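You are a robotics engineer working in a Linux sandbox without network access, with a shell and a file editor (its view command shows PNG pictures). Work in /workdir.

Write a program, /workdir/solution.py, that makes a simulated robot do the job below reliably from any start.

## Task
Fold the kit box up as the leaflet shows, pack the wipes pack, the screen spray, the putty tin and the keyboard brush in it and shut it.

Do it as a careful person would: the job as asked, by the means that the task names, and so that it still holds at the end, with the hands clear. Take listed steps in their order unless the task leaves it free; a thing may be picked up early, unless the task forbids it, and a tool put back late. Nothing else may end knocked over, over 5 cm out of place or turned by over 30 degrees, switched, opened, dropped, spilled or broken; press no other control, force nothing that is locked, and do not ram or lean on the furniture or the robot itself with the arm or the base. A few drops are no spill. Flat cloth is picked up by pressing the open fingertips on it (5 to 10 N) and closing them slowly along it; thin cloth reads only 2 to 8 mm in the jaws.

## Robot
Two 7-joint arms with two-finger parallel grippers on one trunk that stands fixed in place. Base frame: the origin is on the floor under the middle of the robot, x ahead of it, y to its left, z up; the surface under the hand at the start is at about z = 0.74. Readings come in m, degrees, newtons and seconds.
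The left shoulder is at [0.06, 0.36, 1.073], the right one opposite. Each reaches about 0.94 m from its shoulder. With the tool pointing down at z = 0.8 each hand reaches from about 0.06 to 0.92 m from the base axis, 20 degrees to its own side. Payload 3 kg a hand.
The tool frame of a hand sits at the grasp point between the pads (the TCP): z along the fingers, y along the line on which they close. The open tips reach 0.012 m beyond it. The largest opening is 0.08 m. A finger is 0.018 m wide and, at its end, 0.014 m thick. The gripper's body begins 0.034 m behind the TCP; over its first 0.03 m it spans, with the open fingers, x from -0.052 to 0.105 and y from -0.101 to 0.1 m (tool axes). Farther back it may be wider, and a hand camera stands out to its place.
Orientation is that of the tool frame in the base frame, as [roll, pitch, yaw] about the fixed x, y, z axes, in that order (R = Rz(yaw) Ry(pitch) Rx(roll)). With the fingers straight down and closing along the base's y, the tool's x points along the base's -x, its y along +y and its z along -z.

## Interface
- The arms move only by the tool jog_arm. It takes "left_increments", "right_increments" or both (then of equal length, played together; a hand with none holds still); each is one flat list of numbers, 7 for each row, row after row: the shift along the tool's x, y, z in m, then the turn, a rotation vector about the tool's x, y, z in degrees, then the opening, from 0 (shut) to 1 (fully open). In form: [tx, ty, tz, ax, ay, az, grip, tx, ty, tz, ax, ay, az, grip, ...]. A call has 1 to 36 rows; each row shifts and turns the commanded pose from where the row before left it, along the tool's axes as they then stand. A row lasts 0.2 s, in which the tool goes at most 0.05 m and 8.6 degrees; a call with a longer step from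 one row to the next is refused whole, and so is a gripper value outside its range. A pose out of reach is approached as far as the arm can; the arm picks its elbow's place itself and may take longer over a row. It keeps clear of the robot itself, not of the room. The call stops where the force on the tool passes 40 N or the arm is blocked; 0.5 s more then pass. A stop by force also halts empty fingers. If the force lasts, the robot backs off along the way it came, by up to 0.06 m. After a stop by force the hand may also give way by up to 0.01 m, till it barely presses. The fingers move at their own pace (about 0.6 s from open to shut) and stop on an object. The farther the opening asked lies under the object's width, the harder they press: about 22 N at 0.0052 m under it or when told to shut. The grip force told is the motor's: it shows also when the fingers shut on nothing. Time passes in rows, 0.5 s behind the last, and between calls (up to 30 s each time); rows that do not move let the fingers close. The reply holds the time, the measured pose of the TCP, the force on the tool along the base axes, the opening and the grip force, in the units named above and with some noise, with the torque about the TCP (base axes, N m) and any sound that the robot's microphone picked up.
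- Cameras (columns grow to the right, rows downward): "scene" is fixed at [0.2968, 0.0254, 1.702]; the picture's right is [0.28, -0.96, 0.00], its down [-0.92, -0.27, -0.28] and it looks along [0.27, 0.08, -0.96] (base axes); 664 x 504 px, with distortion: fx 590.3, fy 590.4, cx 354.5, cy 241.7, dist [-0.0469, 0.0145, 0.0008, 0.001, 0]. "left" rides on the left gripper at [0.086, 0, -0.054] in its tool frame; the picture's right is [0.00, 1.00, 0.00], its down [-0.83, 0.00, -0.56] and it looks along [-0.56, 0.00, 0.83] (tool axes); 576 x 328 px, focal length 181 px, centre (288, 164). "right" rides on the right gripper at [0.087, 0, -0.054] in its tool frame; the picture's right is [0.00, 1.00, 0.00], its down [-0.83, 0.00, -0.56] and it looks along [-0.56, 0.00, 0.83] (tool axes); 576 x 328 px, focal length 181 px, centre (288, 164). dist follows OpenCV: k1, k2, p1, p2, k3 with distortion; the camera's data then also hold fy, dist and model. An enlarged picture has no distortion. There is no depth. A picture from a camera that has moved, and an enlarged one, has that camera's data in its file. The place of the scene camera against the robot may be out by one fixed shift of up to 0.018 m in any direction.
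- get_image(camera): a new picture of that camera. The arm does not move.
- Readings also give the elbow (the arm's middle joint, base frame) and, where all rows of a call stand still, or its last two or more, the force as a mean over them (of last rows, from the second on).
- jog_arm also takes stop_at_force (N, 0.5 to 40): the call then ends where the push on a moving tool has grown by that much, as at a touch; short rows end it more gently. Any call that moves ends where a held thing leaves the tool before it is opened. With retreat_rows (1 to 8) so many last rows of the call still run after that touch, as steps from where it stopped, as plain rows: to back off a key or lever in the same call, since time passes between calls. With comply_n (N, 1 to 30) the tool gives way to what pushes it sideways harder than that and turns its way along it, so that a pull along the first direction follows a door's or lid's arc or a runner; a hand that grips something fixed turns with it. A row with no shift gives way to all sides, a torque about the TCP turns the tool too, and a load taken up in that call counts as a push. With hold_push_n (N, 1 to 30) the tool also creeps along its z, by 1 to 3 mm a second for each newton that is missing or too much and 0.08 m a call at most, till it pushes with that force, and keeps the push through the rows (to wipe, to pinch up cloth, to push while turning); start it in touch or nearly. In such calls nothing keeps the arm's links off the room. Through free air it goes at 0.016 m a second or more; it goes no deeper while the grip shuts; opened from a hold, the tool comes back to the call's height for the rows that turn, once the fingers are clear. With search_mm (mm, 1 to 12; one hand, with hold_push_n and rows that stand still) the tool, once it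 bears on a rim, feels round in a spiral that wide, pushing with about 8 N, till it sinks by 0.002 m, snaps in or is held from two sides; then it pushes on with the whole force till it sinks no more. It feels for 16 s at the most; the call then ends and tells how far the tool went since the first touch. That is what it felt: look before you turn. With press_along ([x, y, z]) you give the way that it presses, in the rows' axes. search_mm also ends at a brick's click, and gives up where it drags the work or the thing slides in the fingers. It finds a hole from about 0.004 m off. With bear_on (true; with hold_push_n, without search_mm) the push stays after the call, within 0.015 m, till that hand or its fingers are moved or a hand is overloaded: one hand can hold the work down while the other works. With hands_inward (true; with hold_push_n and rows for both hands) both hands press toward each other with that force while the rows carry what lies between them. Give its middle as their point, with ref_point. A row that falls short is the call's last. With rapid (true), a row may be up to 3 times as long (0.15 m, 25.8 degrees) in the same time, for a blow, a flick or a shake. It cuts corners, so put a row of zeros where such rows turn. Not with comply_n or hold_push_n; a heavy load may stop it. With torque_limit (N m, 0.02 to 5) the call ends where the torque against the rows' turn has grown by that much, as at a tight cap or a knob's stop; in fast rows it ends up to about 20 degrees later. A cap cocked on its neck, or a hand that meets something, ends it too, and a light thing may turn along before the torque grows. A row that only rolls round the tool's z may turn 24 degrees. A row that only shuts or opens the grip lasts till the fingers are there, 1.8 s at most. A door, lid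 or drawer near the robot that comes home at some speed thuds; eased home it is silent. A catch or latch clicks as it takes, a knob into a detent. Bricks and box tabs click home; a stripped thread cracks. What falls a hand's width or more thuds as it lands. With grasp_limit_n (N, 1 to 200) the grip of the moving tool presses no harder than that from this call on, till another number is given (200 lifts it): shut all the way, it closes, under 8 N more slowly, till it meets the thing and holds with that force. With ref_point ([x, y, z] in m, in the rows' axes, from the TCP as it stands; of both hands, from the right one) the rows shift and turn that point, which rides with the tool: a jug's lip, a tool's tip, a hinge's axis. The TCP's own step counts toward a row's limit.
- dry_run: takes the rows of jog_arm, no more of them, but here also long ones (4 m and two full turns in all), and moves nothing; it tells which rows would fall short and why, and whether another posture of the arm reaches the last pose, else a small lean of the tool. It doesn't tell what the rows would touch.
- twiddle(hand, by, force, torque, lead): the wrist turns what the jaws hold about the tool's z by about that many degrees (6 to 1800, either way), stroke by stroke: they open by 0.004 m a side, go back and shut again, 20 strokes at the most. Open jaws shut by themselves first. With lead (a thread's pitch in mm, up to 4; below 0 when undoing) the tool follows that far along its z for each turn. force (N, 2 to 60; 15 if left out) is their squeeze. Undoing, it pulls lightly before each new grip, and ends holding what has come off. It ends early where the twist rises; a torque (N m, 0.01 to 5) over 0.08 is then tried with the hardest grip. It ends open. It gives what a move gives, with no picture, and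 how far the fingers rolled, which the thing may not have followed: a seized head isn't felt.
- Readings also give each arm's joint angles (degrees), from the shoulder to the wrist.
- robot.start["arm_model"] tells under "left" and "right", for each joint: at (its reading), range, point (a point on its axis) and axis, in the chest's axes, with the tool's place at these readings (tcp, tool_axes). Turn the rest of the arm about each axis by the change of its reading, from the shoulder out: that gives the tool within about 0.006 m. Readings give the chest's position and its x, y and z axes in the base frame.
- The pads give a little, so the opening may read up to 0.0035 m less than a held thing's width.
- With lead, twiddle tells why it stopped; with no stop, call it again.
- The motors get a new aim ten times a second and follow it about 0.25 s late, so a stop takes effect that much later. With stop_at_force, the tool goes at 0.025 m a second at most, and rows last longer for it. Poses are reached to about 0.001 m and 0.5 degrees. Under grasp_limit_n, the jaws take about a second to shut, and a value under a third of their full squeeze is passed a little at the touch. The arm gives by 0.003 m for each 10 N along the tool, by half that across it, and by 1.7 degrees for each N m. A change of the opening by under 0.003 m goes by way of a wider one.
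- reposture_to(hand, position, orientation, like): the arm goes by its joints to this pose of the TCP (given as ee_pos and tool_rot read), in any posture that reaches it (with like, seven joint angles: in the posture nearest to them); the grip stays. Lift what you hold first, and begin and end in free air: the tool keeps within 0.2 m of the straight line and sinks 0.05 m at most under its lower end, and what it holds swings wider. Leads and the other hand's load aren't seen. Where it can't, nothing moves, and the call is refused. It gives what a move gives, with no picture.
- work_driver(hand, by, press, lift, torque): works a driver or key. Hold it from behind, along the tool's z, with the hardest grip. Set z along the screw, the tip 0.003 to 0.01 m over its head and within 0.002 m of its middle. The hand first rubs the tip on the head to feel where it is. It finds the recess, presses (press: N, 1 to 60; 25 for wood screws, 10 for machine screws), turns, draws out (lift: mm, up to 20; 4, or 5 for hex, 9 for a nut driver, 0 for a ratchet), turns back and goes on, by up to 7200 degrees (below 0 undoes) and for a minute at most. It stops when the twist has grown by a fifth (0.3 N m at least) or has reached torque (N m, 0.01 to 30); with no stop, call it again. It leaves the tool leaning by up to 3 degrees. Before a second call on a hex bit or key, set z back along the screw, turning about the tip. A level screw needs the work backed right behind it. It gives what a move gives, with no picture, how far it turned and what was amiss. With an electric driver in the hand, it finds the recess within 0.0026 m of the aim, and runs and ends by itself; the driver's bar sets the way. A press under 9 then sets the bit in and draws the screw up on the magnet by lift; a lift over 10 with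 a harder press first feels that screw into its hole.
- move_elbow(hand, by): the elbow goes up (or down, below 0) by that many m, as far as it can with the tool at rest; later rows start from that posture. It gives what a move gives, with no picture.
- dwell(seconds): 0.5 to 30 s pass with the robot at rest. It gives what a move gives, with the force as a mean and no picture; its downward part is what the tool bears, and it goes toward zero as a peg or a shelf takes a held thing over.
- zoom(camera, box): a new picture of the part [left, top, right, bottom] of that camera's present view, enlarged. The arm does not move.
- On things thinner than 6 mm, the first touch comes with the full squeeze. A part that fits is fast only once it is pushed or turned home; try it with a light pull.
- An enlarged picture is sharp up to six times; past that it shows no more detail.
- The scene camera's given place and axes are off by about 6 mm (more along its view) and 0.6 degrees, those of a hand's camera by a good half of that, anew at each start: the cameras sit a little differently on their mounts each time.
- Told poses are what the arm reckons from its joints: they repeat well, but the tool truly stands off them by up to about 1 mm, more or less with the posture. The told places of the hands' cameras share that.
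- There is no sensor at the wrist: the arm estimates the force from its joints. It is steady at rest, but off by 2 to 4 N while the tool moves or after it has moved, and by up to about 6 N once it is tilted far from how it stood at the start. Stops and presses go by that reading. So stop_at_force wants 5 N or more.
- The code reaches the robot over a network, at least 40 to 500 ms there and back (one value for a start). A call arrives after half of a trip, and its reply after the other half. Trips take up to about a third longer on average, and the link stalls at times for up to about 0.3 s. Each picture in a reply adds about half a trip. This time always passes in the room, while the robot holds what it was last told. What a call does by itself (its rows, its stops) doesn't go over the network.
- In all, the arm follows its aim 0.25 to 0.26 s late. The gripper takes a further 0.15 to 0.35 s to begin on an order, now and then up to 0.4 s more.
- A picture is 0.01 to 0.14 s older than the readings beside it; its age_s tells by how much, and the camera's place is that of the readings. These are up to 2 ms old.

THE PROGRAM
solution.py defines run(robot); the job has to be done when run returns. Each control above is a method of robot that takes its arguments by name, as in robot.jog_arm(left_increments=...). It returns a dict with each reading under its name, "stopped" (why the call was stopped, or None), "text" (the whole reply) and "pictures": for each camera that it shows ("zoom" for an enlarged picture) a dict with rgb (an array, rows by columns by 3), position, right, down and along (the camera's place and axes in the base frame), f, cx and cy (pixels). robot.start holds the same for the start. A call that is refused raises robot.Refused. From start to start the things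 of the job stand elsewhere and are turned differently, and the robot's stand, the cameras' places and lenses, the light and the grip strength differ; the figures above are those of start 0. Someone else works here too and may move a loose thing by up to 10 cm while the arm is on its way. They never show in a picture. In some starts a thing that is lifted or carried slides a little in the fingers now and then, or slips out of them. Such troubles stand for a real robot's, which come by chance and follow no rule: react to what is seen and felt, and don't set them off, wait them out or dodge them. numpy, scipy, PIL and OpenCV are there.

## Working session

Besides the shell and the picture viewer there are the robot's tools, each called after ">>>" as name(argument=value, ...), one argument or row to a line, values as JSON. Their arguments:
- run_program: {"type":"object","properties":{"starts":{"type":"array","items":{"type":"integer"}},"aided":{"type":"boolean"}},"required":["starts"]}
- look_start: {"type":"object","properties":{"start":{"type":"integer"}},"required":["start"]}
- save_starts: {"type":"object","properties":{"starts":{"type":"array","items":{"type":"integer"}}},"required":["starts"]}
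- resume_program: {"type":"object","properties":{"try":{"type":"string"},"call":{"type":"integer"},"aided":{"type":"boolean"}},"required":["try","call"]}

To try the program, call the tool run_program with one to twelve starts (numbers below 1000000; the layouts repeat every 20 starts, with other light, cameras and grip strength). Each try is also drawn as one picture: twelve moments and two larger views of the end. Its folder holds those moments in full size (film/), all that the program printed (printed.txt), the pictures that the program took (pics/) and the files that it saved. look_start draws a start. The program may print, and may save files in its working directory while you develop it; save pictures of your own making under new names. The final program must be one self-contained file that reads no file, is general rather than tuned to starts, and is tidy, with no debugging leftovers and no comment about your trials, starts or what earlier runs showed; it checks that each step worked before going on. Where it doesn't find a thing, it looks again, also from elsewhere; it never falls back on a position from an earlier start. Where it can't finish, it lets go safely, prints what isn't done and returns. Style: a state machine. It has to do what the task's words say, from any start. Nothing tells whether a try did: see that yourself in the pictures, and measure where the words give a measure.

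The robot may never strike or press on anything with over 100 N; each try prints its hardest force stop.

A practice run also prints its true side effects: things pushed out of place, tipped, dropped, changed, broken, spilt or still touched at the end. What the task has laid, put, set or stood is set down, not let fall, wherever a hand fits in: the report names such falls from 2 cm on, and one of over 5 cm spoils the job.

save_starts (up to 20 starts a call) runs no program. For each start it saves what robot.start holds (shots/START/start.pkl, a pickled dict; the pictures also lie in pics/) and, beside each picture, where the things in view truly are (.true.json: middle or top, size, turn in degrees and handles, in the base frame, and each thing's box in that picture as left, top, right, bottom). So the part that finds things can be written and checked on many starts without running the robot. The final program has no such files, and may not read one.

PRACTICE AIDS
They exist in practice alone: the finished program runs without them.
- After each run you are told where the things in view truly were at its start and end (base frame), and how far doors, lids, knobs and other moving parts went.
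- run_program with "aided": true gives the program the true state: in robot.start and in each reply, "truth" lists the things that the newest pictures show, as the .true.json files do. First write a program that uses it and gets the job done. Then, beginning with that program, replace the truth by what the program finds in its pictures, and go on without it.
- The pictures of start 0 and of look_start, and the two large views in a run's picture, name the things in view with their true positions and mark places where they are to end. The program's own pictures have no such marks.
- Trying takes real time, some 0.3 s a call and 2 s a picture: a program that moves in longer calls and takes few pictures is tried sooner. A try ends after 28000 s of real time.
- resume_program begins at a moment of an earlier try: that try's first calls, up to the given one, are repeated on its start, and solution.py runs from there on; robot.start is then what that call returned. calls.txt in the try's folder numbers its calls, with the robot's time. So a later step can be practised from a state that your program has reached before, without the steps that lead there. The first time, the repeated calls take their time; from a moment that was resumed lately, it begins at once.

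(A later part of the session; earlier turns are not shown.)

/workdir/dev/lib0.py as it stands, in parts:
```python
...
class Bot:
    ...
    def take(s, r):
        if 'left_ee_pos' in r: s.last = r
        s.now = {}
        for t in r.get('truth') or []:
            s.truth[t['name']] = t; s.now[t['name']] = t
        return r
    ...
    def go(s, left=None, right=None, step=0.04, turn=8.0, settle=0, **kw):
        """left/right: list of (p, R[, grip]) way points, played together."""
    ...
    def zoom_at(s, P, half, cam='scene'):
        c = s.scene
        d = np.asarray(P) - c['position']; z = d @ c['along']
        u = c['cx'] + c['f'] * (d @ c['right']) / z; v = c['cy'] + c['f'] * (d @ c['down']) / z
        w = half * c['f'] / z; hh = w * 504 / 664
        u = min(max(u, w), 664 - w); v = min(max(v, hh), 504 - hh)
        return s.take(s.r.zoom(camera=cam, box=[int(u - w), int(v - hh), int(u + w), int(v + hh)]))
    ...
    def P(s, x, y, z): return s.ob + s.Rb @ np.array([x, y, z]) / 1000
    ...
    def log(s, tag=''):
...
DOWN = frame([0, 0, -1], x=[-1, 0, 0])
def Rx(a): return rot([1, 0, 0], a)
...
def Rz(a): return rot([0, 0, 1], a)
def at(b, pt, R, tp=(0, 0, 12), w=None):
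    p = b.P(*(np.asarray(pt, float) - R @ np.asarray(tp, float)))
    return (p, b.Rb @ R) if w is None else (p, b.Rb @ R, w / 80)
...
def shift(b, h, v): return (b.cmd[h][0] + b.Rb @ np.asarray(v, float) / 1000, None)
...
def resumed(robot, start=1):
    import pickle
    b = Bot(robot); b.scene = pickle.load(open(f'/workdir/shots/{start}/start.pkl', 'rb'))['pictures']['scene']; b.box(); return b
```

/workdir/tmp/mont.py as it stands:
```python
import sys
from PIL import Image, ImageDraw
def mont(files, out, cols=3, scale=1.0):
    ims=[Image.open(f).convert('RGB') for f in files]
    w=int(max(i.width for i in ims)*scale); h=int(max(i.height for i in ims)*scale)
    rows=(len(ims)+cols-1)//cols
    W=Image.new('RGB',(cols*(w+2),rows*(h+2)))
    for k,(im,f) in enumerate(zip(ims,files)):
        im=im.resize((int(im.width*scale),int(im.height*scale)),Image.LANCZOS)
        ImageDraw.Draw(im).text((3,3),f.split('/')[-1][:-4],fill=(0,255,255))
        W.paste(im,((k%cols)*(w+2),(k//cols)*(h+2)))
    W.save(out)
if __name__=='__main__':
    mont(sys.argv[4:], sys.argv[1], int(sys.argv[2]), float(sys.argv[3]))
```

```bash
cd /workdir; tail -8 runs/027_start1/calls.txt | tr '\n' ';'; cat > dev/e14.py <<'EOF'
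def run(robot):
    b = resumed(robot); b.grip['right'] = 0
    b.go(left=[shift(b, 'left', (0, 10, 40)), at(b, (30, 130, 110), Rx(20) @ Rz(-90) @ DOWN)], settle=1); b.log('Loff')
    b.take(robot.zoom(camera='left', box=[168, 20, 408, 157]))
    b.go(right=shift(b, 'right', (0, 0, 5))[:2] + (0,), step=0.002, settle=3); b.log('unload')
    b.go(right=shift(b, 'right', (0, 0, 3))[:2] + (0,), step=0.002, settle=3); b.log('lift')
    b.take(robot.zoom(camera='left', box=[168, 20, 408, 157]))
    b.go(right=[at(b, (-40, -86.5 + 13, 19), DOWN, w=26)], settle=3); b.log('open')
    b.go(right=[at(b, (-40, -86.5 + 13, 8), DOWN, w=26)], step=0.003, settle=1); b.log('deep')
    b.go(right=[at(b, (-40, -86 + w / 2, 8), DOWN, w=w) for w in (20, 14, 10)] + [(None, None, 0)], step=0.003, settle=3); b.log('shut')
    b.take(robot.zoom(camera='left', box=[168, 20, 408, 157]))
    b.go(right=[(None, None, 0.3)], settle=3); b.log('opened')
EOF
cat dev/lib0.py dev/e14.py > solution.py
```

```text
57 145.6 s jog_arm;58 147.0 s jog_arm;59 148.7 s jog_arm;60 150.4 s jog_arm;61 153.8 s jog_arm;62 156.4 s jog_arm;63 157.6 s jog_arm;64 158.0 s get_image;
```

>>> resume_program(
  try="027_start1",
  call=61,
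  aided=true,
)

```text
start 1: the program ran to its end; ended at 171 s after 10 calls; force stops 1, the hardest at 47 N; side effects: kit box front is still touched; kit box inner is still touched; kit box roll is still touched; picture: runs/028_start1/film.png
truly, at the start (base frame, m): kit box middle [0.563, 0.041, 0.741], turned -6.0 degrees; wipes pack middle [0.794, 0.116, 0.75], turned 81.0 degrees; kit box inside top [0.563, 0.043, 0.743], turned -6.0 degrees; screen spray middle [0.781, 0.29, 0.75], turned 24.0 degrees; putty tin middle [0.743, -0.104, 0.75], turned -140.0 degrees; keyboard brush middle [0.803, -0.006, 0.749], turned -148.0 degrees; kit box inner wall middle [0.546, -0.122, 0.741], turned to 0.0 degrees (shut 90.0, open 0.0); kit box wall top middle [0.549, -0.095, 0.741], turned to -0.0 degrees (shut 90.0, open 0.0); kit box front wall middle [0.552, -0.067, 0.741], turned to -0.0 degrees (shut 90.0, open 0.0); kit box left front ear middle [0.449, -0.057, 0.741], turned to -0.0 degrees (shut 90.0, open 0.0); kit box lid middle [0.586, 0.252, 0.741], turned to 0.0 degrees (shut 90.0, open 0.0); kit box lid flap middle [0.596, 0.351, 0.741], turned to 0.0 degrees (shut 90.0, open 0.0); kit box right front ear middle [0.655, -0.079, 0.741], turned to -0.0 degrees (shut 90.0, open 0.0); kit box right lid wing middle [0.679, 0.246, 0.741], turned to 0.0 degrees (shut 90.0, open 0.0); kit box left lid wing middle [0.493, 0.265, 0.741], turned to 0.0 degrees (shut 90.0, open 0.0); kit box back wall middle [0.575, 0.149, 0.741], turned to -0.0 degrees (shut 90.0, open 0.0)
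truly, at the end (base frame, m): kit box middle [0.558, 0.035, 0.741], turned -6.0 degrees; wipes pack middle [0.794, 0.116, 0.75], turned 81.0 degrees; kit box inside top [0.559, 0.037, 0.743], turned -6.0 degrees; screen spray middle [0.781, 0.29, 0.75], turned 24.0 degrees; putty tin middle [0.743, -0.104, 0.75], turned -140.0 degrees; keyboard brush middle [0.803, -0.006, 0.749], turned -148.0 degrees; kit box left front ear middle [0.499, -0.04, 0.767], turned to 89.6 degrees (shut 90.0, open 0.0); kit box inner wall middle [0.55, -0.035, 0.768], turned to 74.7 degrees (shut 90.0, open 0.0); kit box front wall middle [0.549, -0.049, 0.766], turned to 88.7 degrees (shut 90.0, open 0.0); kit box wall top middle [0.549, -0.046, 0.791], turned to 87.8 degrees (shut 90.0, open 0.0); kit box left side middle [0.479, 0.044, 0.766], turned to 89.0 degrees (shut 90.0, open 0.0); kit box right back ear middle [0.65, 0.134, 0.766], turned to -0.9 degrees (shut 90.0, open 0.0); kit box back wall middle [0.571, 0.143, 0.742], turned to 0.5 degrees (shut 90.0, open 0.0); kit box right side middle [0.637, 0.026, 0.766], turned to 89.0 degrees (shut 90.0, open 0.0); kit box lid middle [0.582, 0.246, 0.742], turned to -0.7 degrees (shut 90.0, open 0.0); kit box left back ear middle [0.492, 0.151, 0.766], turned to 0.3 degrees (shut 90.0, open 0.0)
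truly, parts that move: kit box inner wall turns from 90 (shut) to 0 (open) degrees: 0 at the start, 0 to 74.7 on the way, 74.7 at the end; kit box wall top turns from 90 (shut) to 0 (open) degrees: -0 at the start, -0 to 93.8 on the way, 87.8 at the end; kit box front wall turns from 90 (shut) to 0 (open) degrees: -0 at the start, -0 to 90.7 on the way, 88.7 at the end; kit box left front ear turns from 90 (shut) to 0 (open) degrees: -0 at the start, -0 to 127.7 on the way, 89.6 at the end; kit box lid turns from 90 (shut) to 0 (open) degrees: 0 at the start, -0.7 to 0 on the way, -0.7 at the end; kit box lid flap turns from 90 (shut) to 0 (open) degrees: 0 at the start, 0 to 0 on the way, 0 at the end; kit box right front ear turns from 90 (shut) to 0 (open) degrees: -0 at the start, -1 to 120.9 on the way, 89.5 at the end; kit box right lid wing turns from 90 (shut) to 0 (open) degrees: 0 at the start, 0 to 1.2 on the way, 1.1 at the end
Loff t=158 | L [ 30.5 126.5 120.8] F[ 1.  -2.6  1. ] w80 | R [-42.2 -76.1  30.8] F[-0.1  3.7 15.6] w20 | fw=89 iw=69 lfe=90 ls=89 rbe=-1 rfe=90 rs=90 wt=92 box[-1.  -0.1  1. ] yaw-6 tilt0
unload t=160 | L [ 30.7 126.3 120.6] F[ 0.9 -1.7  1.2] w80 | R [-43.3 -79.2  30.8] F[-0.3  0.9  7.1] w20 | fw=89 iw=71 lfe=90 ls=89 rbe=-1 rfe=90 rs=89 wt=90 box[-1.7 -3.2  1. ] yaw-6 tilt0
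lift t=162 | L [ 30.8 126.3 120.5] F[ 0.7 -1.3  1.2] w80 | R [-43.2 -81.   31.6] F[0.3 1.4 3. ] w20 | bw=1 fw=89 iw=73 lfe=90 ls=89 rbe=-1 rfe=90 rs=89 wt=89 box[-1.6 -4.2  2. ] yaw-6 tilt0
open t=164 | L [ 30.8 126.4 120.5] F[ 0.5 -2.1  1.6] w80 | R [-41.1 -79.3  23.2] F[-1.9 -0.3  0.5] w26 | bw=1 fw=88 iw=70 lfe=90 ls=89 l=-0 rbe=-1 rfe=90 rs=89 wt=89 box[ 0.6 -6.   2. ] yaw-6 tilt0
deep t=166 | L [ 30.7 126.3 120.6] F[ 0.6 -1.6  1.1] w80 | R [-40.6 -79.2  17.8] F[-0.8 -1.8 10.8] w27 | fw=89 iw=68 lfe=90 ls=89 l=-0 rbe=-1 rfe=90 rs=89 wt=92 box[ 0.6 -6.   1. ] yaw-6 tilt0
shut t=168 | L [ 30.7 126.3 120.6] F[-0.4 -0.6  0.2] w80 | R [-40.4 -85.3  17.6] F[-0.2  2.1  8.8] w24 | fw=89 iw=73 lfe=90 ls=89 rbe=-1 rfe=90 rs=89 wt=89 box[  0.2 -11.    1. ] yaw-6 tilt0
opened t=171 | L [ 30.8 126.3 120.5] F[-0.2 -1.4  0.8] w80 | R [-40.6 -85.5  17.9] F[-0.8 -0.8  1.1] w25 | bw=0 fw=89 iw=75 lfe=90 ls=89 l=-1 rbe=-1 rfe=90 rs=89 wt=88 box[  1.3 -11.9   1. ] yaw-6 tilt0
```

```bash
cd /workdir; python3 tmp/mont.py tmp/a.png 2 1 $(ls runs/028_start1/pics/*.png | tail -3 | sed -n '1p;3p')
```

```text
(no output)
```

View /workdir/tmp/a.png

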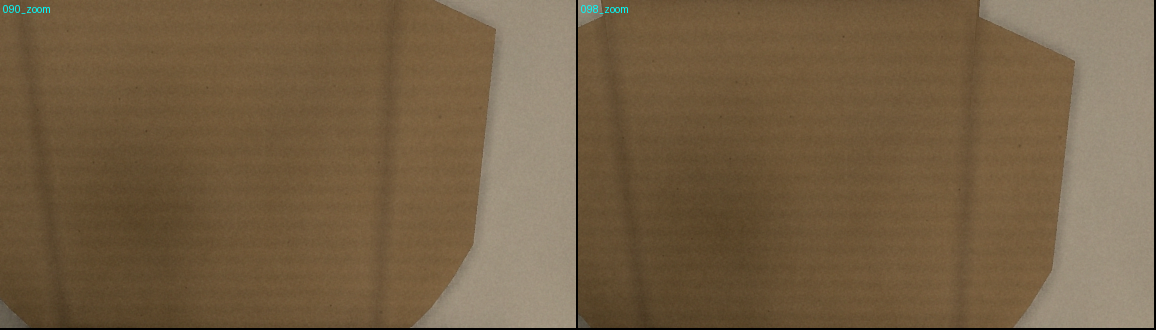

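```bash
cd /workdir; cat > dev/e14.py <<'EOF'
def run(robot):
    b = resumed(robot)
    def st(yA, z, w, R=DOWN): return at(b, (-40, yA + w / 2, z), R, w=w)
    b.go(right=[st(-87, 6, 29), st(-87, 11, 29)], step=0.003, settle=2); b.log('up')
    b.go(right=[st(-86, 11, 22), st(-86, 11, 20)[:2] + (0,)], step=0.003, settle=3); b.log('shut'); print(b.last['right_grasp_force'])
    b.take(robot.dwell(seconds=6)); b.log('6s')
    for i in range(3):
        w = b.last['right_width'] * 1000
        b.go(right=[(None, None, (w + 3.5) / 80)] * 2 + [(None, None, 0)], settle=2); b.log('again')
    robot.get_image(camera='left')
    b.take(robot.zoom(camera='left', box=[208, 150, 368, 241]))
EOF
cat dev/lib0.py dev/e14.py > solution.py
```

```text
(no output)
```

>>> resume_program(
  try="028_start1",
  call=71,
  aided=true,
)

```text
start 1: the program ran to its end; ended at 190 s after 8 calls; force stops 0; side effects: kit box front is still touched; kit box inner is still touched; picture: runs/029_start1/film.png
truly, at the start (base frame, m): kit box middle [0.563, 0.041, 0.741], turned -6.0 degrees; wipes pack middle [0.794, 0.116, 0.75], turned 81.0 degrees; kit box inside top [0.563, 0.043, 0.743], turned -6.0 degrees; screen spray middle [0.781, 0.29, 0.75], turned 24.0 degrees; putty tin middle [0.743, -0.104, 0.75], turned -140.0 degrees; keyboard brush middle [0.803, -0.006, 0.749], turned -148.0 degrees; kit box inner wall middle [0.546, -0.122, 0.741], turned to 0.0 degrees (shut 90.0, open 0.0); kit box wall top middle [0.549, -0.095, 0.741], turned to -0.0 degrees (shut 90.0, open 0.0); kit box front wall middle [0.552, -0.067, 0.741], turned to -0.0 degrees (shut 90.0, open 0.0); kit box left front ear middle [0.449, -0.057, 0.741], turned to -0.0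 degrees (shut 90.0, open 0.0); kit box lid middle [0.586, 0.252, 0.741], turned to 0.0 degrees (shut 90.0, open 0.0); kit box lid flap middle [0.596, 0.351, 0.741], turned to 0.0 degrees (shut 90.0, open 0.0); kit box right front ear middle [0.655, -0.079, 0.741], turned to -0.0 degrees (shut 90.0, open 0.0); kit box right lid wing middle [0.679, 0.246, 0.741], turned to 0.0 degrees (shut 90.0, open 0.0); kit box left lid wing middle [0.493, 0.265, 0.741], turned to 0.0 degrees (shut 90.0, open 0.0); kit box back wall middle [0.575, 0.149, 0.741], turned to -0.0 degrees (shut 90.0, open 0.0)
truly, at the end (base frame, m): kit box middle [0.56, 0.037, 0.742], turned -6.0 degrees; wipes pack middle [0.794, 0.116, 0.75], turned 81.0 degrees; kit box inside top [0.56, 0.039, 0.743], turned -6.0 degrees; screen spray middle [0.781, 0.29, 0.75], turned 24.0 degrees; putty tin middle [0.743, -0.104, 0.75], turned -140.0 degrees; keyboard brush middle [0.803, -0.006, 0.749], turned -148.0 degrees; kit box left front ear middle [0.502, -0.038, 0.767], turned to 89.6 degrees (shut 90.0, open 0.0); kit box front wall middle [0.551, -0.046, 0.766], turned to 89.7 degrees (shut 90.0, open 0.0); kit box inner wall middle [0.552, -0.04, 0.768], turned to 104.4 degrees (shut 90.0, open 0.0); kit box wall top middle [0.552, -0.043, 0.792], turned to 75.8 degrees (shut 90.0, open 0.0); kit box left side middle [0.481, 0.046, 0.766], turned to 88.6 degrees (shut 90.0, open 0.0); kit box right back ear middle [0.651, 0.137, 0.766], turned to -0.9 degrees (shut 90.0, open 0.0); kit box back wall middle [0.572, 0.146, 0.742], turned to 0.5 degrees (shut 90.0, open 0.0); kit box lid middle [0.582, 0.248, 0.742], turned to -0.5 degrees (shut 90.0, open 0.0); kit box left back ear middle [0.492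, 0.153, 0.766], turned to 0.3 degrees (shut 90.0, open 0.0); kit box right side middle [0.639, 0.029, 0.766], turned to 88.6 degrees (shut 90.0, open 0.0)
truly, parts that move: kit box inner wall turns from 90 (shut) to 0 (open) degrees: 0 at the start, 0 to 106 on the way, 104.4 at the end; kit box wall top turns from 90 (shut) to 0 (open) degrees: -0 at the start, -0 to 93.8 on the way, 75.8 at the end; kit box front wall turns from 90 (shut) to 0 (open) degrees: -0 at the start, -0 to 89.8 on the way, 89.7 at the end; kit box left front ear turns from 90 (shut) to 0 (open) degrees: -0 at the start, -0 to 89.7 on the way, 89.6 at the end; kit box lid turns from 90 (shut) to 0 (open) degrees: 0 at the start, -0.7 to 0 on the way, -0.5 at the end; kit box lid flap turns from 90 (shut) to 0 (open) degrees: 0 at the start, 0 to 0 on the way, 0 at the end; kit box right front ear turns from 90 (shut) to 0 (open) degrees: -0 at the start, -0 to 89.6 on the way, 89.6 at the end; kit box right lid wing turns from 90 (shut) to 0 (open) degrees: 0 at the start, 0 to 0 on the way, 0 at the end
up t=173 | L [ 29.3 138.1 120.5] F[ 0.1 -1.1  0.4] w80 | R [-40.3 -73.6  17.9] F[-1.   0.9  2.8] w29 | fw=89 iw=68 lfe=90 ls=89 l=-0 rbe=-1 rfe=90 rs=89 wt=91 box[ 1.1 -0.9  1. ] yaw-6 tilt0
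shut t=175 | L [ 29.3 138.1 120.6] F[-0.1 -1.4 -0.4] w80 | R [-40.2 -77.6  18.5] F[-0.5 -0.4  4.4] w21 | fw=89 iw=83 lfe=90 ls=89 rbe=-1 rfe=90 rs=89 wt=82 box[ 1.2 -1.9  1. ] yaw-6 tilt0
21.1
6s t=182 | L [ 29.3 138.1 120.6] F[-0.2 -1.3  0.1] w80 | R [-40.2 -77.8  18.7] F[ 1.5 -0.5  4.5] w20 | fw=89 iw=87 lfe=90 ls=88 rbe=-1 rfe=90 rs=89 wt=80 box[ 2.2 -1.8  1. ] yaw-6 tilt0
again t=184 | L [ 29.3 138.1 120.5] F[ 0.3 -0.9  0.7] w80 | R [-40.4 -78.1  18.8] F[0.4 0.6 0.2] w19 | fw=89 iw=89 lfe=90 ls=88 rbe=-1 rfe=90 rs=89 wt=79 box[ 2.2 -1.8  1. ] yaw-6 tilt0
again t=186 | L [ 29.3 138.1 120.5] F[ 0.1 -1.3  1. ] w80 | R [-40.2 -78.1  19.6] F[0.6 1.4 0.5] w9 | bw=0 fw=90 iw=106 lfe=90 ls=88 l=-1 rbe=-1 rfe=90 wt=74 box[1.7 3.2 2. ] yaw-6 tilt0
again t=189 | L [ 29.3 138.1 120.5] F[-0.3 -1.5  0.7] w80 | R [-40.3 -78.3  19.6] F[ 0.5  0.9 -0.2] w9 | bw=0 fw=90 iw=104 lfe=90 ls=88 l=-0 rbe=-1 rfe=90 wt=76 box[1.8 2.2 2. ] yaw-6 tilt0
```

```bash
cd /workdir; ls; ls dev; cat dev/lib0.py
```

```text
dev
pics
runs
shots
solution.py
start0
tmp
e1.py
e10.py
e11.py
e12.py
e13.py
e14.py
e2.py
e3.py
e4.py
e5.py
e6.py
e7.py
e8.py
e9.py
lib0.py
import json, math
import numpy as np
from scipy.spatial.transform import Rotation as Rot
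np.set_printoptions(precision=1, suppress=True, linewidth=200)
HANDS = ('left', 'right')

def unit(v):
    v = np.asarray(v, float); return v / np.linalg.norm(v)
def rot(axis, deg):
    return Rot.from_rotvec(unit(axis) * math.radians(deg)).as_matrix()
def frame(z, x=None, y=None):
    z = unit(z)
    if x is not None:
        x = unit(np.asarray(x, float) - z * np.dot(x, z)); y = np.cross(z, x)
    else:
        y = unit(np.asarray(y, float) - z * np.dot(y, z)); x = np.cross(y, z)
    return np.column_stack([x, y, z])

class Bot:
    def __init__(s, robot):
        s.r = robot; s.last = robot.start; s.truth = {}
        s.take(robot.start)
        s.cmd = {h: s.pose(h) for h in HANDS}
        s.grip = {h: min(1.0, s.last[h + '_width'] / 0.08) for h in HANDS}
        for h in HANDS:
            if s.grip[h] < 0.06: s.grip[h] = 0.0
    def take(s, r):
        if 'left_ee_pos' in r: s.last = r
        s.now = {}
        for t in r.get('truth') or []:
            s.truth[t['name']] = t; s.now[t['name']] = t
        return r
    def pose(s, h):
        return np.array(s.last[h + '_ee_pos'], float), Rot.from_euler('xyz', s.last[h + '_tool_rot'], degrees=True).as_matrix()
    def force(s, h): return np.array(s.last[h + '_ft_force'])
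    def sync(s, h): s.cmd[h] = s.pose(h)
    def go(s, left=None, right=None, step=0.04, turn=8.0, settle=0, **kw):
        """left/right: list of (p, R[, grip]) way points, played together."""
        way = {h: w for h, w in (('left', left), ('right', right)) if w is not None}
        way = {h: ([w] if isinstance(w, tuple) else list(w)) for h, w in way.items()}
        n = max(len(w) for w in way.values())
        poses = {h: [] for h in way}
        cur = {h: (*s.cmd[h], s.grip[h]) for h in way}
        for i in range(n):
            nxt = {}; k = 1
            for h, w in way.items():
                t = w[min(i, len(w) - 1)]
                p = cur[h][0] if t[0] is None else np.asarray(t[0], float)
                R = cur[h][1] if t[1] is None else t[1]
                g = t[2] if len(t) > 2 else cur[h][2]
                rv = Rot.from_matrix(cur[h][1].T @ R).as_rotvec()
                nxt[h] = (p, R, g, rv)
                k = max(k, math.ceil(np.linalg.norm(p - cur[h][0]) / step - 1e-6), math.ceil(math.degrees(np.linalg.norm(rv)) / turn - 1e-6))
            for h in way:
                p, R, g, rv = nxt[h]
                for j in range(1, k + 1):
                    poses[h].append((cur[h][0] + (p - cur[h][0]) * j / k, cur[h][1] @ Rot.from_rotvec(rv * j / k).as_matrix(), g))
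                cur[h] = (p, R, g)
        for h in way: poses[h] += [poses[h][-1]] * settle
        N = len(next(iter(poses.values())))
        for a in range(0, N, 36):
            args = {}
            for h in way:
                p0, R0 = s.cmd[h]; rows = []
                for p, R, g in poses[h][a:a + 36]:
                    rows += [*(R0.T @ (p - p0)), *np.degrees(Rot.from_matrix(R0.T @ R).as_rotvec()), g]
                    p0, R0 = p, R
                args[h + '_increments'] = [float(v) for v in rows]
                s.cmd[h] = (p0, R0); s.grip[h] = g
            r = s.take(s.r.jog_arm(**args, **kw))
            extra = [l for l in r['text'].split('\n') if not l.startswith(('t:', 'left_', 'right_', 'chest', 'left joints', 'right joints'))]
            extra = [l[:160] for l in extra if 'changed by as much as was asked' not in l and not l.startswith('stops so far')]
            if extra: print('   !', extra)
            if r['stopped'] or 'hold_push_n' in kw or 'comply_n' in kw:
                for h in way: s.sync(h)
            if r['stopped']: break
        return r
    def zoom_at(s, P, half, cam='scene'):
        c = s.scene
        d = np.asarray(P) - c['position']; z = d @ c['along']
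        u = c['cx'] + c['f'] * (d @ c['right']) / z; v = c['cy'] + c['f'] * (d @ c['down']) / z
        w = half * c['f'] / z; hh = w * 504 / 664
        u = min(max(u, w), 664 - w); v = min(max(v, hh), 504 - hh)
        return s.take(s.r.zoom(camera=cam, box=[int(u - w), int(v - hh), int(u + w), int(v + hh)]))
    def box(s):
        t = s.truth['kit box']; c = np.array(t['centre'])
        yaw = t['yaw']
        for n in ('kit box lid', 'kit box back wall'):
            pass
        s.Rb = rot([0, 0, 1], yaw); s.ob = np.array([c[0], c[1], 0.74])
    def P(s, x, y, z): return s.ob + s.Rb @ np.array([x, y, z]) / 1000
    def B(s, p): return s.Rb.T @ (np.asarray(p) - s.ob) * 1000
    def F(s, z, x=None, y=None): return s.Rb @ frame(z, x, y)
    def log(s, tag=''):
        out = f"{tag} t={s.last['t']:.0f}"
        for h in HANDS:
            out += f" | {h[0].upper()} {s.B(s.pose(h)[0])} F{s.Rb.T @ s.force(h)} w{s.last[h + '_width'] * 1000:.0f}"
        short = lambda n: ''.join(w[0] for w in n.split()[2:]) if n not in ('kit box lid flap',) else 'flap'
        out += ' | ' + ' '.join(f"{short(n)}={t['now']:.0f}" for n, t in sorted(s.now.items()) if 'now' in t and abs(t['now']) > 0.4)
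        if 'kit box' in s.now:
            t = s.now['kit box']; out += f" box{s.B(t['centre'])} yaw{t['yaw']:.0f} tilt{t['tilt']}"
        print(out)
def cs(a): return math.cos(math.radians(a)), math.sin(math.radians(a))
DOWN = frame([0, 0, -1], x=[-1, 0, 0])
def Rx(a): return rot([1, 0, 0], a)
def Ry(a): return rot([0, 1, 0], a)
def Rz(a): return rot([0, 0, 1], a)
def at(b, pt, R, tp=(0, 0, 12), w=None):
    p = b.P(*(np.asarray(pt, float) - R @ np.asarray(tp, float)))
    return (p, b.Rb @ R) if w is None else (p, b.Rb @ R, w / 80)
def press(b, h, F, d=(0, 0, -1), n=4):
    """plain position push along d until the force has grown by F"""
    d = np.asarray(d, float); f0 = -b.force(h) @ d
    for i in range(n + 4):
        f = -b.force(h) @ d - f0
        if abs(f - F) < max(1.5, 0.12 * F): break
        s = min(0.006, (F - f) * 0.0003 + (0.002 if f < 2 else 0))
        b.go(**{h: (b.cmd[h][0] + d * s, None)}, step=0.002, settle=2)
    return f
def shift(b, h, v): return (b.cmd[h][0] + b.Rb @ np.asarray(v, float) / 1000, None)
def joints(b): print('   J', b.last['left_joint angles'], b.last['right_joint angles'])
def resumed(robot, start=1):
    import pickle
    b = Bot(robot); b.scene = pickle.load(open(f'/workdir/shots/{start}/start.pkl', 'rb'))['pictures']['scene']; b.box(); return b
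```

```bash
cd /workdir; cat dev/e6.py; echo -----; cat dev/e9.py; echo -----; cat dev/e13.py; echo ----; cat dev/e14.py; tail -30 runs/029_start1/calls.txt | cut -c1-160
```

```text
def run(robot):
    b = Bot(robot); b.scene = robot.start['pictures']['scene']; b.box()
    b.zoom_at(b.P(0, 0, 0), 0.14)
    Y = 15
    RH = Ry(20) @ DOWN
    b.go(left=[at(b, (-138, 60, 150), DOWN, (-8.6, 0, 12), 60), at(b, (-134, Y, 4), DOWN, (-8.6, 0, 12))],
         right=[at(b, (100, -20, 150), RH, (-8.6, 0, 12), 80), at(b, (103, Y, 6), RH, (-8.6, 0, 12))], settle=2)
    press(b, 'left', 4); z0 = b.B(b.pose('left')[0])[2] - 12 + 0.2
    b.go(left=at(b, (-132, Y, z0), DOWN, (-8.6, 0, 12)), step=0.002, settle=2)
    press(b, 'right', 18); b.box()
    pre = 7
    def arc(a): return at(b, (78.8 - (207 - pre) * cs(a)[0], Y, z0 + (207 - pre) * cs(a)[1]), Ry(-min(a,30) / 3) @ DOWN, (-8.6, 0, 12))
    b.go(left=arc(0), step=0.002, settle=2)
    b.go(left=[arc(a) for a in (3, 6, 10, 15, 20, 25, 30, 35, 40, 45, 50)], step=0.02, settle=1); b.log('a50')
    b.go(left=[arc(a) for a in (45, 40, 35, 30)], step=0.01, settle=1); b.log('a30')
    b.go(right=[shift(b, 'right', (0, 0, 10)), shift(b, 'right', (8, 0, 30)), shift(b, 'right', (20, 0, 60))], step=0.005, settle=1); b.log('off')
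    b.go(left=[at(b, (-150, Y, 60), DOWN, (-8.6, 0, 12))], step=0.01, settle=1); b.log('free')
    b.take(robot.dwell(seconds=10)); b.log('10s'); b.box()
    # near wall pinned by L, far edge lifted by R
    th = b.now['kit box right side']['now']
    ex, ez = 157.6 + 49.5 * cs(th)[0], 49.5 * cs(th)[1]; L = math.hypot(ex, ez); a0 = math.degrees(math.atan2(ez, ex))
    b.go(left=[at(b, (-98, Y, 30), DOWN, w=80), at(b, (-98, Y, 6), DOWN)], right=[at(b, (ex - 70, Y, 60), Ry(10) @ DOWN, (8.6, 0, 12), 60), at(b, (ex - 72, Y, 4), Ry(10) @ DOWN, (8.6, 0, 12))], settle=2)
    press(b, 'left', 18); b.log('down'); b.box()
    def arc2(a, pre=5):
        return at(b, (-78.8 + (L - pre) * cs(a + a0)[0], Y, 4 - ez + (L - pre) * cs(a + a0)[1]), Ry(10) @ DOWN, (8.6, 0, 12))
    b.go(right=arc2(0), step=0.002, settle=2); b.log('push')
    b.go(right=[arc2(a) for a in (3, 6, 10, 15, 20)], step=0.02, settle=1); b.log('a20')
    b.go(right=[arc2(a, 8) for a in (25, 30, 35, 40, 45)], step=0.02, settle=1); b.log('a45'); joints(b)
    b.take(robot.dwell(seconds=5)); b.log('5s')
    b.go(right=[arc2(a, 8) for a in (40, 35, 30, 25)], step=0.01, settle=1); b.log('a25')
    b.go(left=[shift(b, 'left', (0, 0, 10)), shift(b, 'left', (-8, 0, 30)), shift(b, 'left', (-20, 0, 60))], step=0.005, settle=1); b.log('off')
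    b.go(right=[at(b, (150, Y, 60), Ry(10) @ DOWN, (8.6, 0, 12))], step=0.01, settle=1); b.log('free')
-----
def run(robot):
    b = Bot(robot); b.box()
    Y = 0
    def toe(sg, x, z, beta=10): return at(b, (sg * x, Y, z), Ry(sg * beta) @ frame([0, 0, -1], x=[sg, 0, 0]), (-8.6, 0, 12), 70)
    def xz(th):
        c, s = cs(th)
        ex, ez = 78.8 + 49.5 * c + 1.5 * s, 1.5 + 49.5 * s - 1.5 * c
        if th <= 80:
            z = max(4.5, min(ez - 13, 32)); return ex - (ez - z) * math.tan(math.radians(10)), z
        return 78.8 + 1.5 / s + 30.5 * c / s, 32
    def way(sg, ths, pre): return [toe(sg, xz(t)[0] - pre, xz(t)[1], 10 + max(0, t - 90) / 4) for t in ths]
    def sq(ths, pre, **kw): b.go(left=way(-1, ths, pre), right=way(1, ths, pre), **kw)
    b.go(right=[at(b, (150, 0, 120), Rz(-90 * k) @ DOWN) for k in (0, -1, -2)], turn=20, rapid=True)
    b.go(left=[toe(-1, 140, 60), toe(-1, 132, 4.5)], right=[toe(1, 140, 60), toe(1, 132, 4.5)], settle=1)
    sq([20, 30, 40, 50, 60, 70, 80], 4, step=0.005); b.log('80')
    sq([95, 110], 3, step=0.005); b.log('110')
    sq([125], 3, step=0.005); b.log('125')
    sq([135], 2, step=0.005); b.log('135'); joints(b)
    b.take(robot.dwell(seconds=4))
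    sq([120, 100, 80, 55], -3, step=0.01, settle=1); b.log('rel')
    b.box()
    TR = Rx(15) @ Rz(90) @ DOWN
    b.go(left=[at(b, (-130, 30, 130), DOWN, w=80), at(b, (0, 100, 100), DOWN), at(b, (0, 100, 6), DOWN)], right=[at(b, (130, -50, 130), Rz(180) @ DOWN, w=0), at(b, (120, -170, 100), TR)], settle=1)
    press(b, 'left', 15); b.log('held'); b.box()
    for sg, name in ((1, 'right'), (-1, 'left')):
        ths = b.truth[f'kit box {name} side']['now']
        def ear(ph, extra=0, z=25):
            c, s = cs(ph); off = 17 * abs(c) + 8.6 * abs(s) + 1.5 + extra
            return at(b, (sg * (78.8 + 30 * cs(ths)[0] - 36 * s + off * c), -80.7 - 36 * c - off * s, z), TR)
        b.go(right=[ear(-10, 12, 90), ear(-10, 12)], settle=1)
        b.go(right=[ear(p) for p in (0, 20, 40, 60, 80)], step=0.015, settle=1); b.log('e80')
        b.go(right=[ear(p) for p in (100, 120, 140)], step=0.015, settle=1); b.log('e140'); joints(b)
        b.go(right=[ear(p) for p in (120, 100, 80, 60, 45)] + [ear(45, 10, 90)], step=0.02, settle=1); b.log('rel')
    robot.get_image(camera='right'); robot.get_image(camera='left')
-----
def run(robot):
    b = resumed(robot)
    b.zoom_at(b.P(0, -80, 20), 0.10); b.box()
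    TR = Rx(15) @ Rz(90) @ DOWN; XL = 42
    b.go(left=[at(b, (-130, 30, 130), DOWN, w=80), at(b, (XL, 100, 100), DOWN), at(b, (XL, 100, 6), DOWN)], right=[at(b, (130, -50, 130), Rz(180) @ DOWN, w=0), at(b, (120, -170, 100), TR)], settle=1)
    press(b, 'left', 20); b.box()
    for sg, name in ((1, 'right'), (-1, 'left')):
        def ear(ph, extra=0, z=25):
            c, s = cs(ph); off = 17 * abs(c) + 8.6 * abs(s) + 1.5 + extra
            return at(b, (sg * (78.8 + 30 * cs(77)[0] - 36 * s + off * c), -80.7 - 36 * c - off * s, z), TR)
        b.go(right=[ear(-10, 12, 90), ear(-10, 12)], settle=0)
        b.go(right=[ear(p) for p in (0, 20, 40, 60, 80, 100, 115)], step=0.015, settle=1); b.log('e115')
        b.go(right=[ear(p) for p in (100, 80, 60, 40)] + [ear(35, 10, 90)], step=0.02); b.log('rel')
    T0 = Rz(90) @ DOWN; TOE = (-8.6, 0, 12)
    def toe(y, z, beta=0): return at(b, (0, y, z), Rx(beta) @ T0, TOE, 0)
    b.go(right=[toe(-195, 100), toe(-193, 4)], settle=2)
    press(b, 'right', 4); z0 = b.B(b.pose('right')[0])[2] - 12 + 0.2
    b.go(right=toe(-191, z0), step=0.002, settle=2)
    def arc(a, r=102 - 6): return toe(-84 - r * cs(a)[0], z0 + r * cs(a)[1], min(a, 30) / 3)
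    b.go(right=arc(0), step=0.002, settle=1)
    b.go(right=[arc(a) for a in (4, 8, 14, 20, 30, 40, 50)], step=0.012, settle=1); b.log('a50')
    b.go(right=[arc(a) for a in (40, 30, 25)] + [arc(22, 112)], step=0.012, settle=1); b.log('rel')
    W = 30; XR = -40
    def B(y, z, w=W): return at(b, (XR, y, z), DOWN, (0, w / 2 + 14.3, 12), w)
    def chain(a, T, d):
        return np.array([-84 - 49.2 * cs(a)[0] - d * cs(T)[0] - 1.5 * cs(T)[1], 1.5 + 49.2 * cs(a)[1] + d * cs(T)[1] - 1.5 * cs(T)[0]])
    def face(a, T, beta=-18, drop=14):
        e = chain(a, T, 55) + drop * np.array([cs(beta)[1], -cs(beta)[0]])
        return B(e[0] + 2.5, e[1])
    b.go(right=[B(-205, 45), B(-198, 18)], settle=1)
    b.go(right=[face(*p) for p in ((14, 21), (20, 35), (24, 50), (26, 65), (26, 80), (26, 95), (26, 108))], step=0.01, settle=1); b.log('T108')
    def on(a, T): e = chain(a, T, 41); return B(e[0] + 2 * cs(T)[1], e[1] + 1.5 * cs(T)[0])
    b.go(right=[on(45, 118), on(60, 130), on(72, 146), on(80, 162)], step=0.01, settle=1); b.log('80,162')
    b.go(right=[on(86, 172), on(92, 180)], step=0.005, settle=1); b.log('92,180')
    def straddle(yA, z, w): return at(b, (XR, yA + w / 2, z), DOWN, w=w)
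    b.go(right=[straddle(-87, 46, 30)], step=0.003, settle=1); b.log('z46')
    b.go(right=[straddle(-83, 38, 30)], step=0.003, settle=1); b.log('z38')
    b.go(right=[straddle(-83, 25, 28), straddle(-83, 14, 24)], step=0.005, settle=1); b.log('z14')
    b.go(right=[straddle(-84, 14, w) for w in (18, 12)] + [(None, None, 0)], step=0.005, settle=3); b.log('shut')
    b.go(right=[(None, None, 0.3)], settle=3); b.log('opened'); b.go(right=shift(b, 'right', (0, 0, 100)), settle=1); b.log('off')
    robot.get_image(camera='right')
----
def run(robot):
    b = resumed(robot)
    def st(yA, z, w, R=DOWN): return at(b, (-40, yA + w / 2, z), R, w=w)
    b.go(right=[st(-87, 6, 29), st(-87, 11, 29)], step=0.003, settle=2); b.log('up')
    b.go(right=[st(-86, 11, 22), st(-86, 11, 20)[:2] + (0,)], step=0.003, settle=3); b.log('shut'); print(b.last['right_grasp_force'])
    b.take(robot.dwell(seconds=6)); b.log('6s')
    for i in range(3):
        w = b.last['right_width'] * 1000
        b.go(right=[(None, None, (w + 3.5) / 80)] * 2 + [(None, None, 0)], settle=2); b.log('again')
    robot.get_image(camera='left')
    b.take(robot.zoom(camera='left', box=[208, 150, 368, 241]))
50 126.0 s jog_arm
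51 128.2 s jog_arm
52 131.2 s jog_arm
53 133.7 s jog_arm
54 137.4 s jog_arm
55 141.2 s jog_arm
56 143.9 s jog_arm
57 145.6 s jog_arm
58 147.0 s jog_arm
59 148.7 s jog_arm
60 150.4 s jog_arm
61 153.8 s jog_arm
62 157.7 s jog_arm
63 158.1 s zoom
64 160.3 s jog_arm
65 162.1 s jog_arm
66 162.5 s zoom
67 164.3 s jog_arm
68 166.2 s jog_arm
69 168.5 s jog_arm
70 168.8 s zoom
71 171.1 s jog_arm
72 172.9 s jog_arm
73 174.8 s jog_arm
74 181.6 s dwell
75 184.3 s jog_arm
76 186.4 s jog_arm
77 188.9 s jog_arm
78 189.2 s get_image
79 189.8 s zoom
```

View /workdir/start0/pics/000_scene.png

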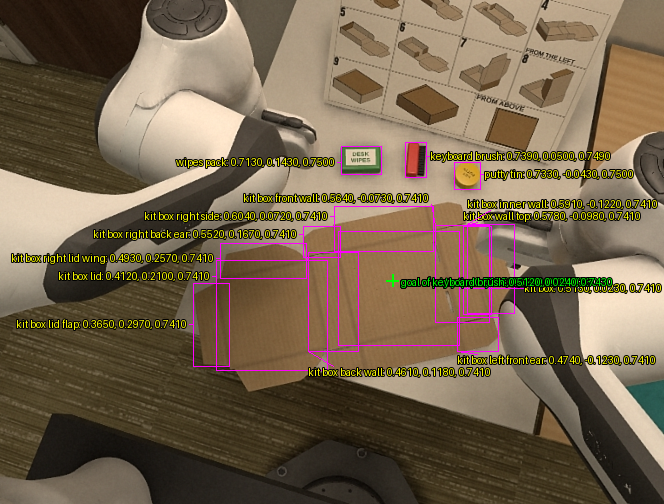

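```bash
cd /workdir; cat runs/029_start1/printed.txt | cut -c1-260; ls runs/029_start1 runs/029_start1/pics; ls pics tmp | head -80
```

```text
up t=173 | L [ 29.3 138.1 120.5] F[ 0.1 -1.1  0.4] w80 | R [-40.3 -73.6  17.9] F[-1.   0.9  2.8] w29 | fw=89 iw=68 lfe=90 ls=89 l=-0 rbe=-1 rfe=90 rs=89 wt=91 box[ 1.1 -0.9  1. ] yaw-6 tilt0
shut t=175 | L [ 29.3 138.1 120.6] F[-0.1 -1.4 -0.4] w80 | R [-40.2 -77.6  18.5] F[-0.5 -0.4  4.4] w21 | fw=89 iw=83 lfe=90 ls=89 rbe=-1 rfe=90 rs=89 wt=82 box[ 1.2 -1.9  1. ] yaw-6 tilt0
21.1
6s t=182 | L [ 29.3 138.1 120.6] F[-0.2 -1.3  0.1] w80 | R [-40.2 -77.8  18.7] F[ 1.5 -0.5  4.5] w20 | fw=89 iw=87 lfe=90 ls=88 rbe=-1 rfe=90 rs=89 wt=80 box[ 2.2 -1.8  1. ] yaw-6 tilt0
again t=184 | L [ 29.3 138.1 120.5] F[ 0.3 -0.9  0.7] w80 | R [-40.4 -78.1  18.8] F[0.4 0.6 0.2] w19 | fw=89 iw=89 lfe=90 ls=88 rbe=-1 rfe=90 rs=89 wt=79 box[ 2.2 -1.8  1. ] yaw-6 tilt0
again t=186 | L [ 29.3 138.1 120.5] F[ 0.1 -1.3  1. ] w80 | R [-40.2 -78.1  19.6] F[0.6 1.4 0.5] w9 | bw=0 fw=90 iw=106 lfe=90 ls=88 l=-1 rbe=-1 rfe=90 wt=74 box[1.7 3.2 2. ] yaw-6 tilt0
again t=189 | L [ 29.3 138.1 120.5] F[-0.3 -1.5  0.7] w80 | R [-40.3 -78.3  19.6] F[ 0.5  0.9 -0.2] w9 | bw=0 fw=90 iw=104 lfe=90 ls=88 l=-0 rbe=-1 rfe=90 wt=76 box[1.8 2.2 2. ] yaw-6 tilt0
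runs/029_start1:
calls.txt
film
film.png
pics
printed.txt
solution.py

runs/029_start1/pics:
109_left.json
109_left.png
110_zoom.json
110_zoom.png
pics:

tmp:
a.png
b.png
geo.py
m0.png
m1.png
m2.png
m3.png
mont.py
```

```bash
cd /workdir; cat > dev/e15.py <<'EOF'

def run(robot):
    b = resumed(robot); b.grip['right'] = 0
    b.log('start')
    b.go(right=[(None, None, 0.3)], settle=3); b.log('opened')
    b.go(right=shift(b, 'right', (0, 0, 100)), settle=1); b.log('off')
    b.take(robot.dwell(seconds=10)); b.log('10s')
    b.go(right=at(b, (0, -200, 150), DOWN), left=at(b, (-150, 300, 200), DOWN), settle=1)
    b.zoom_at(b.P(0, 0, 20), 0.15); b.log('z')
    b.zoom_at(b.P(0, 150, 20), 0.22); b.log('z')
    for n, t in b.now.items(): print(t)
EOF
cat dev/lib0.py dev/e15.py > solution.py
```

```text
(no output)
```

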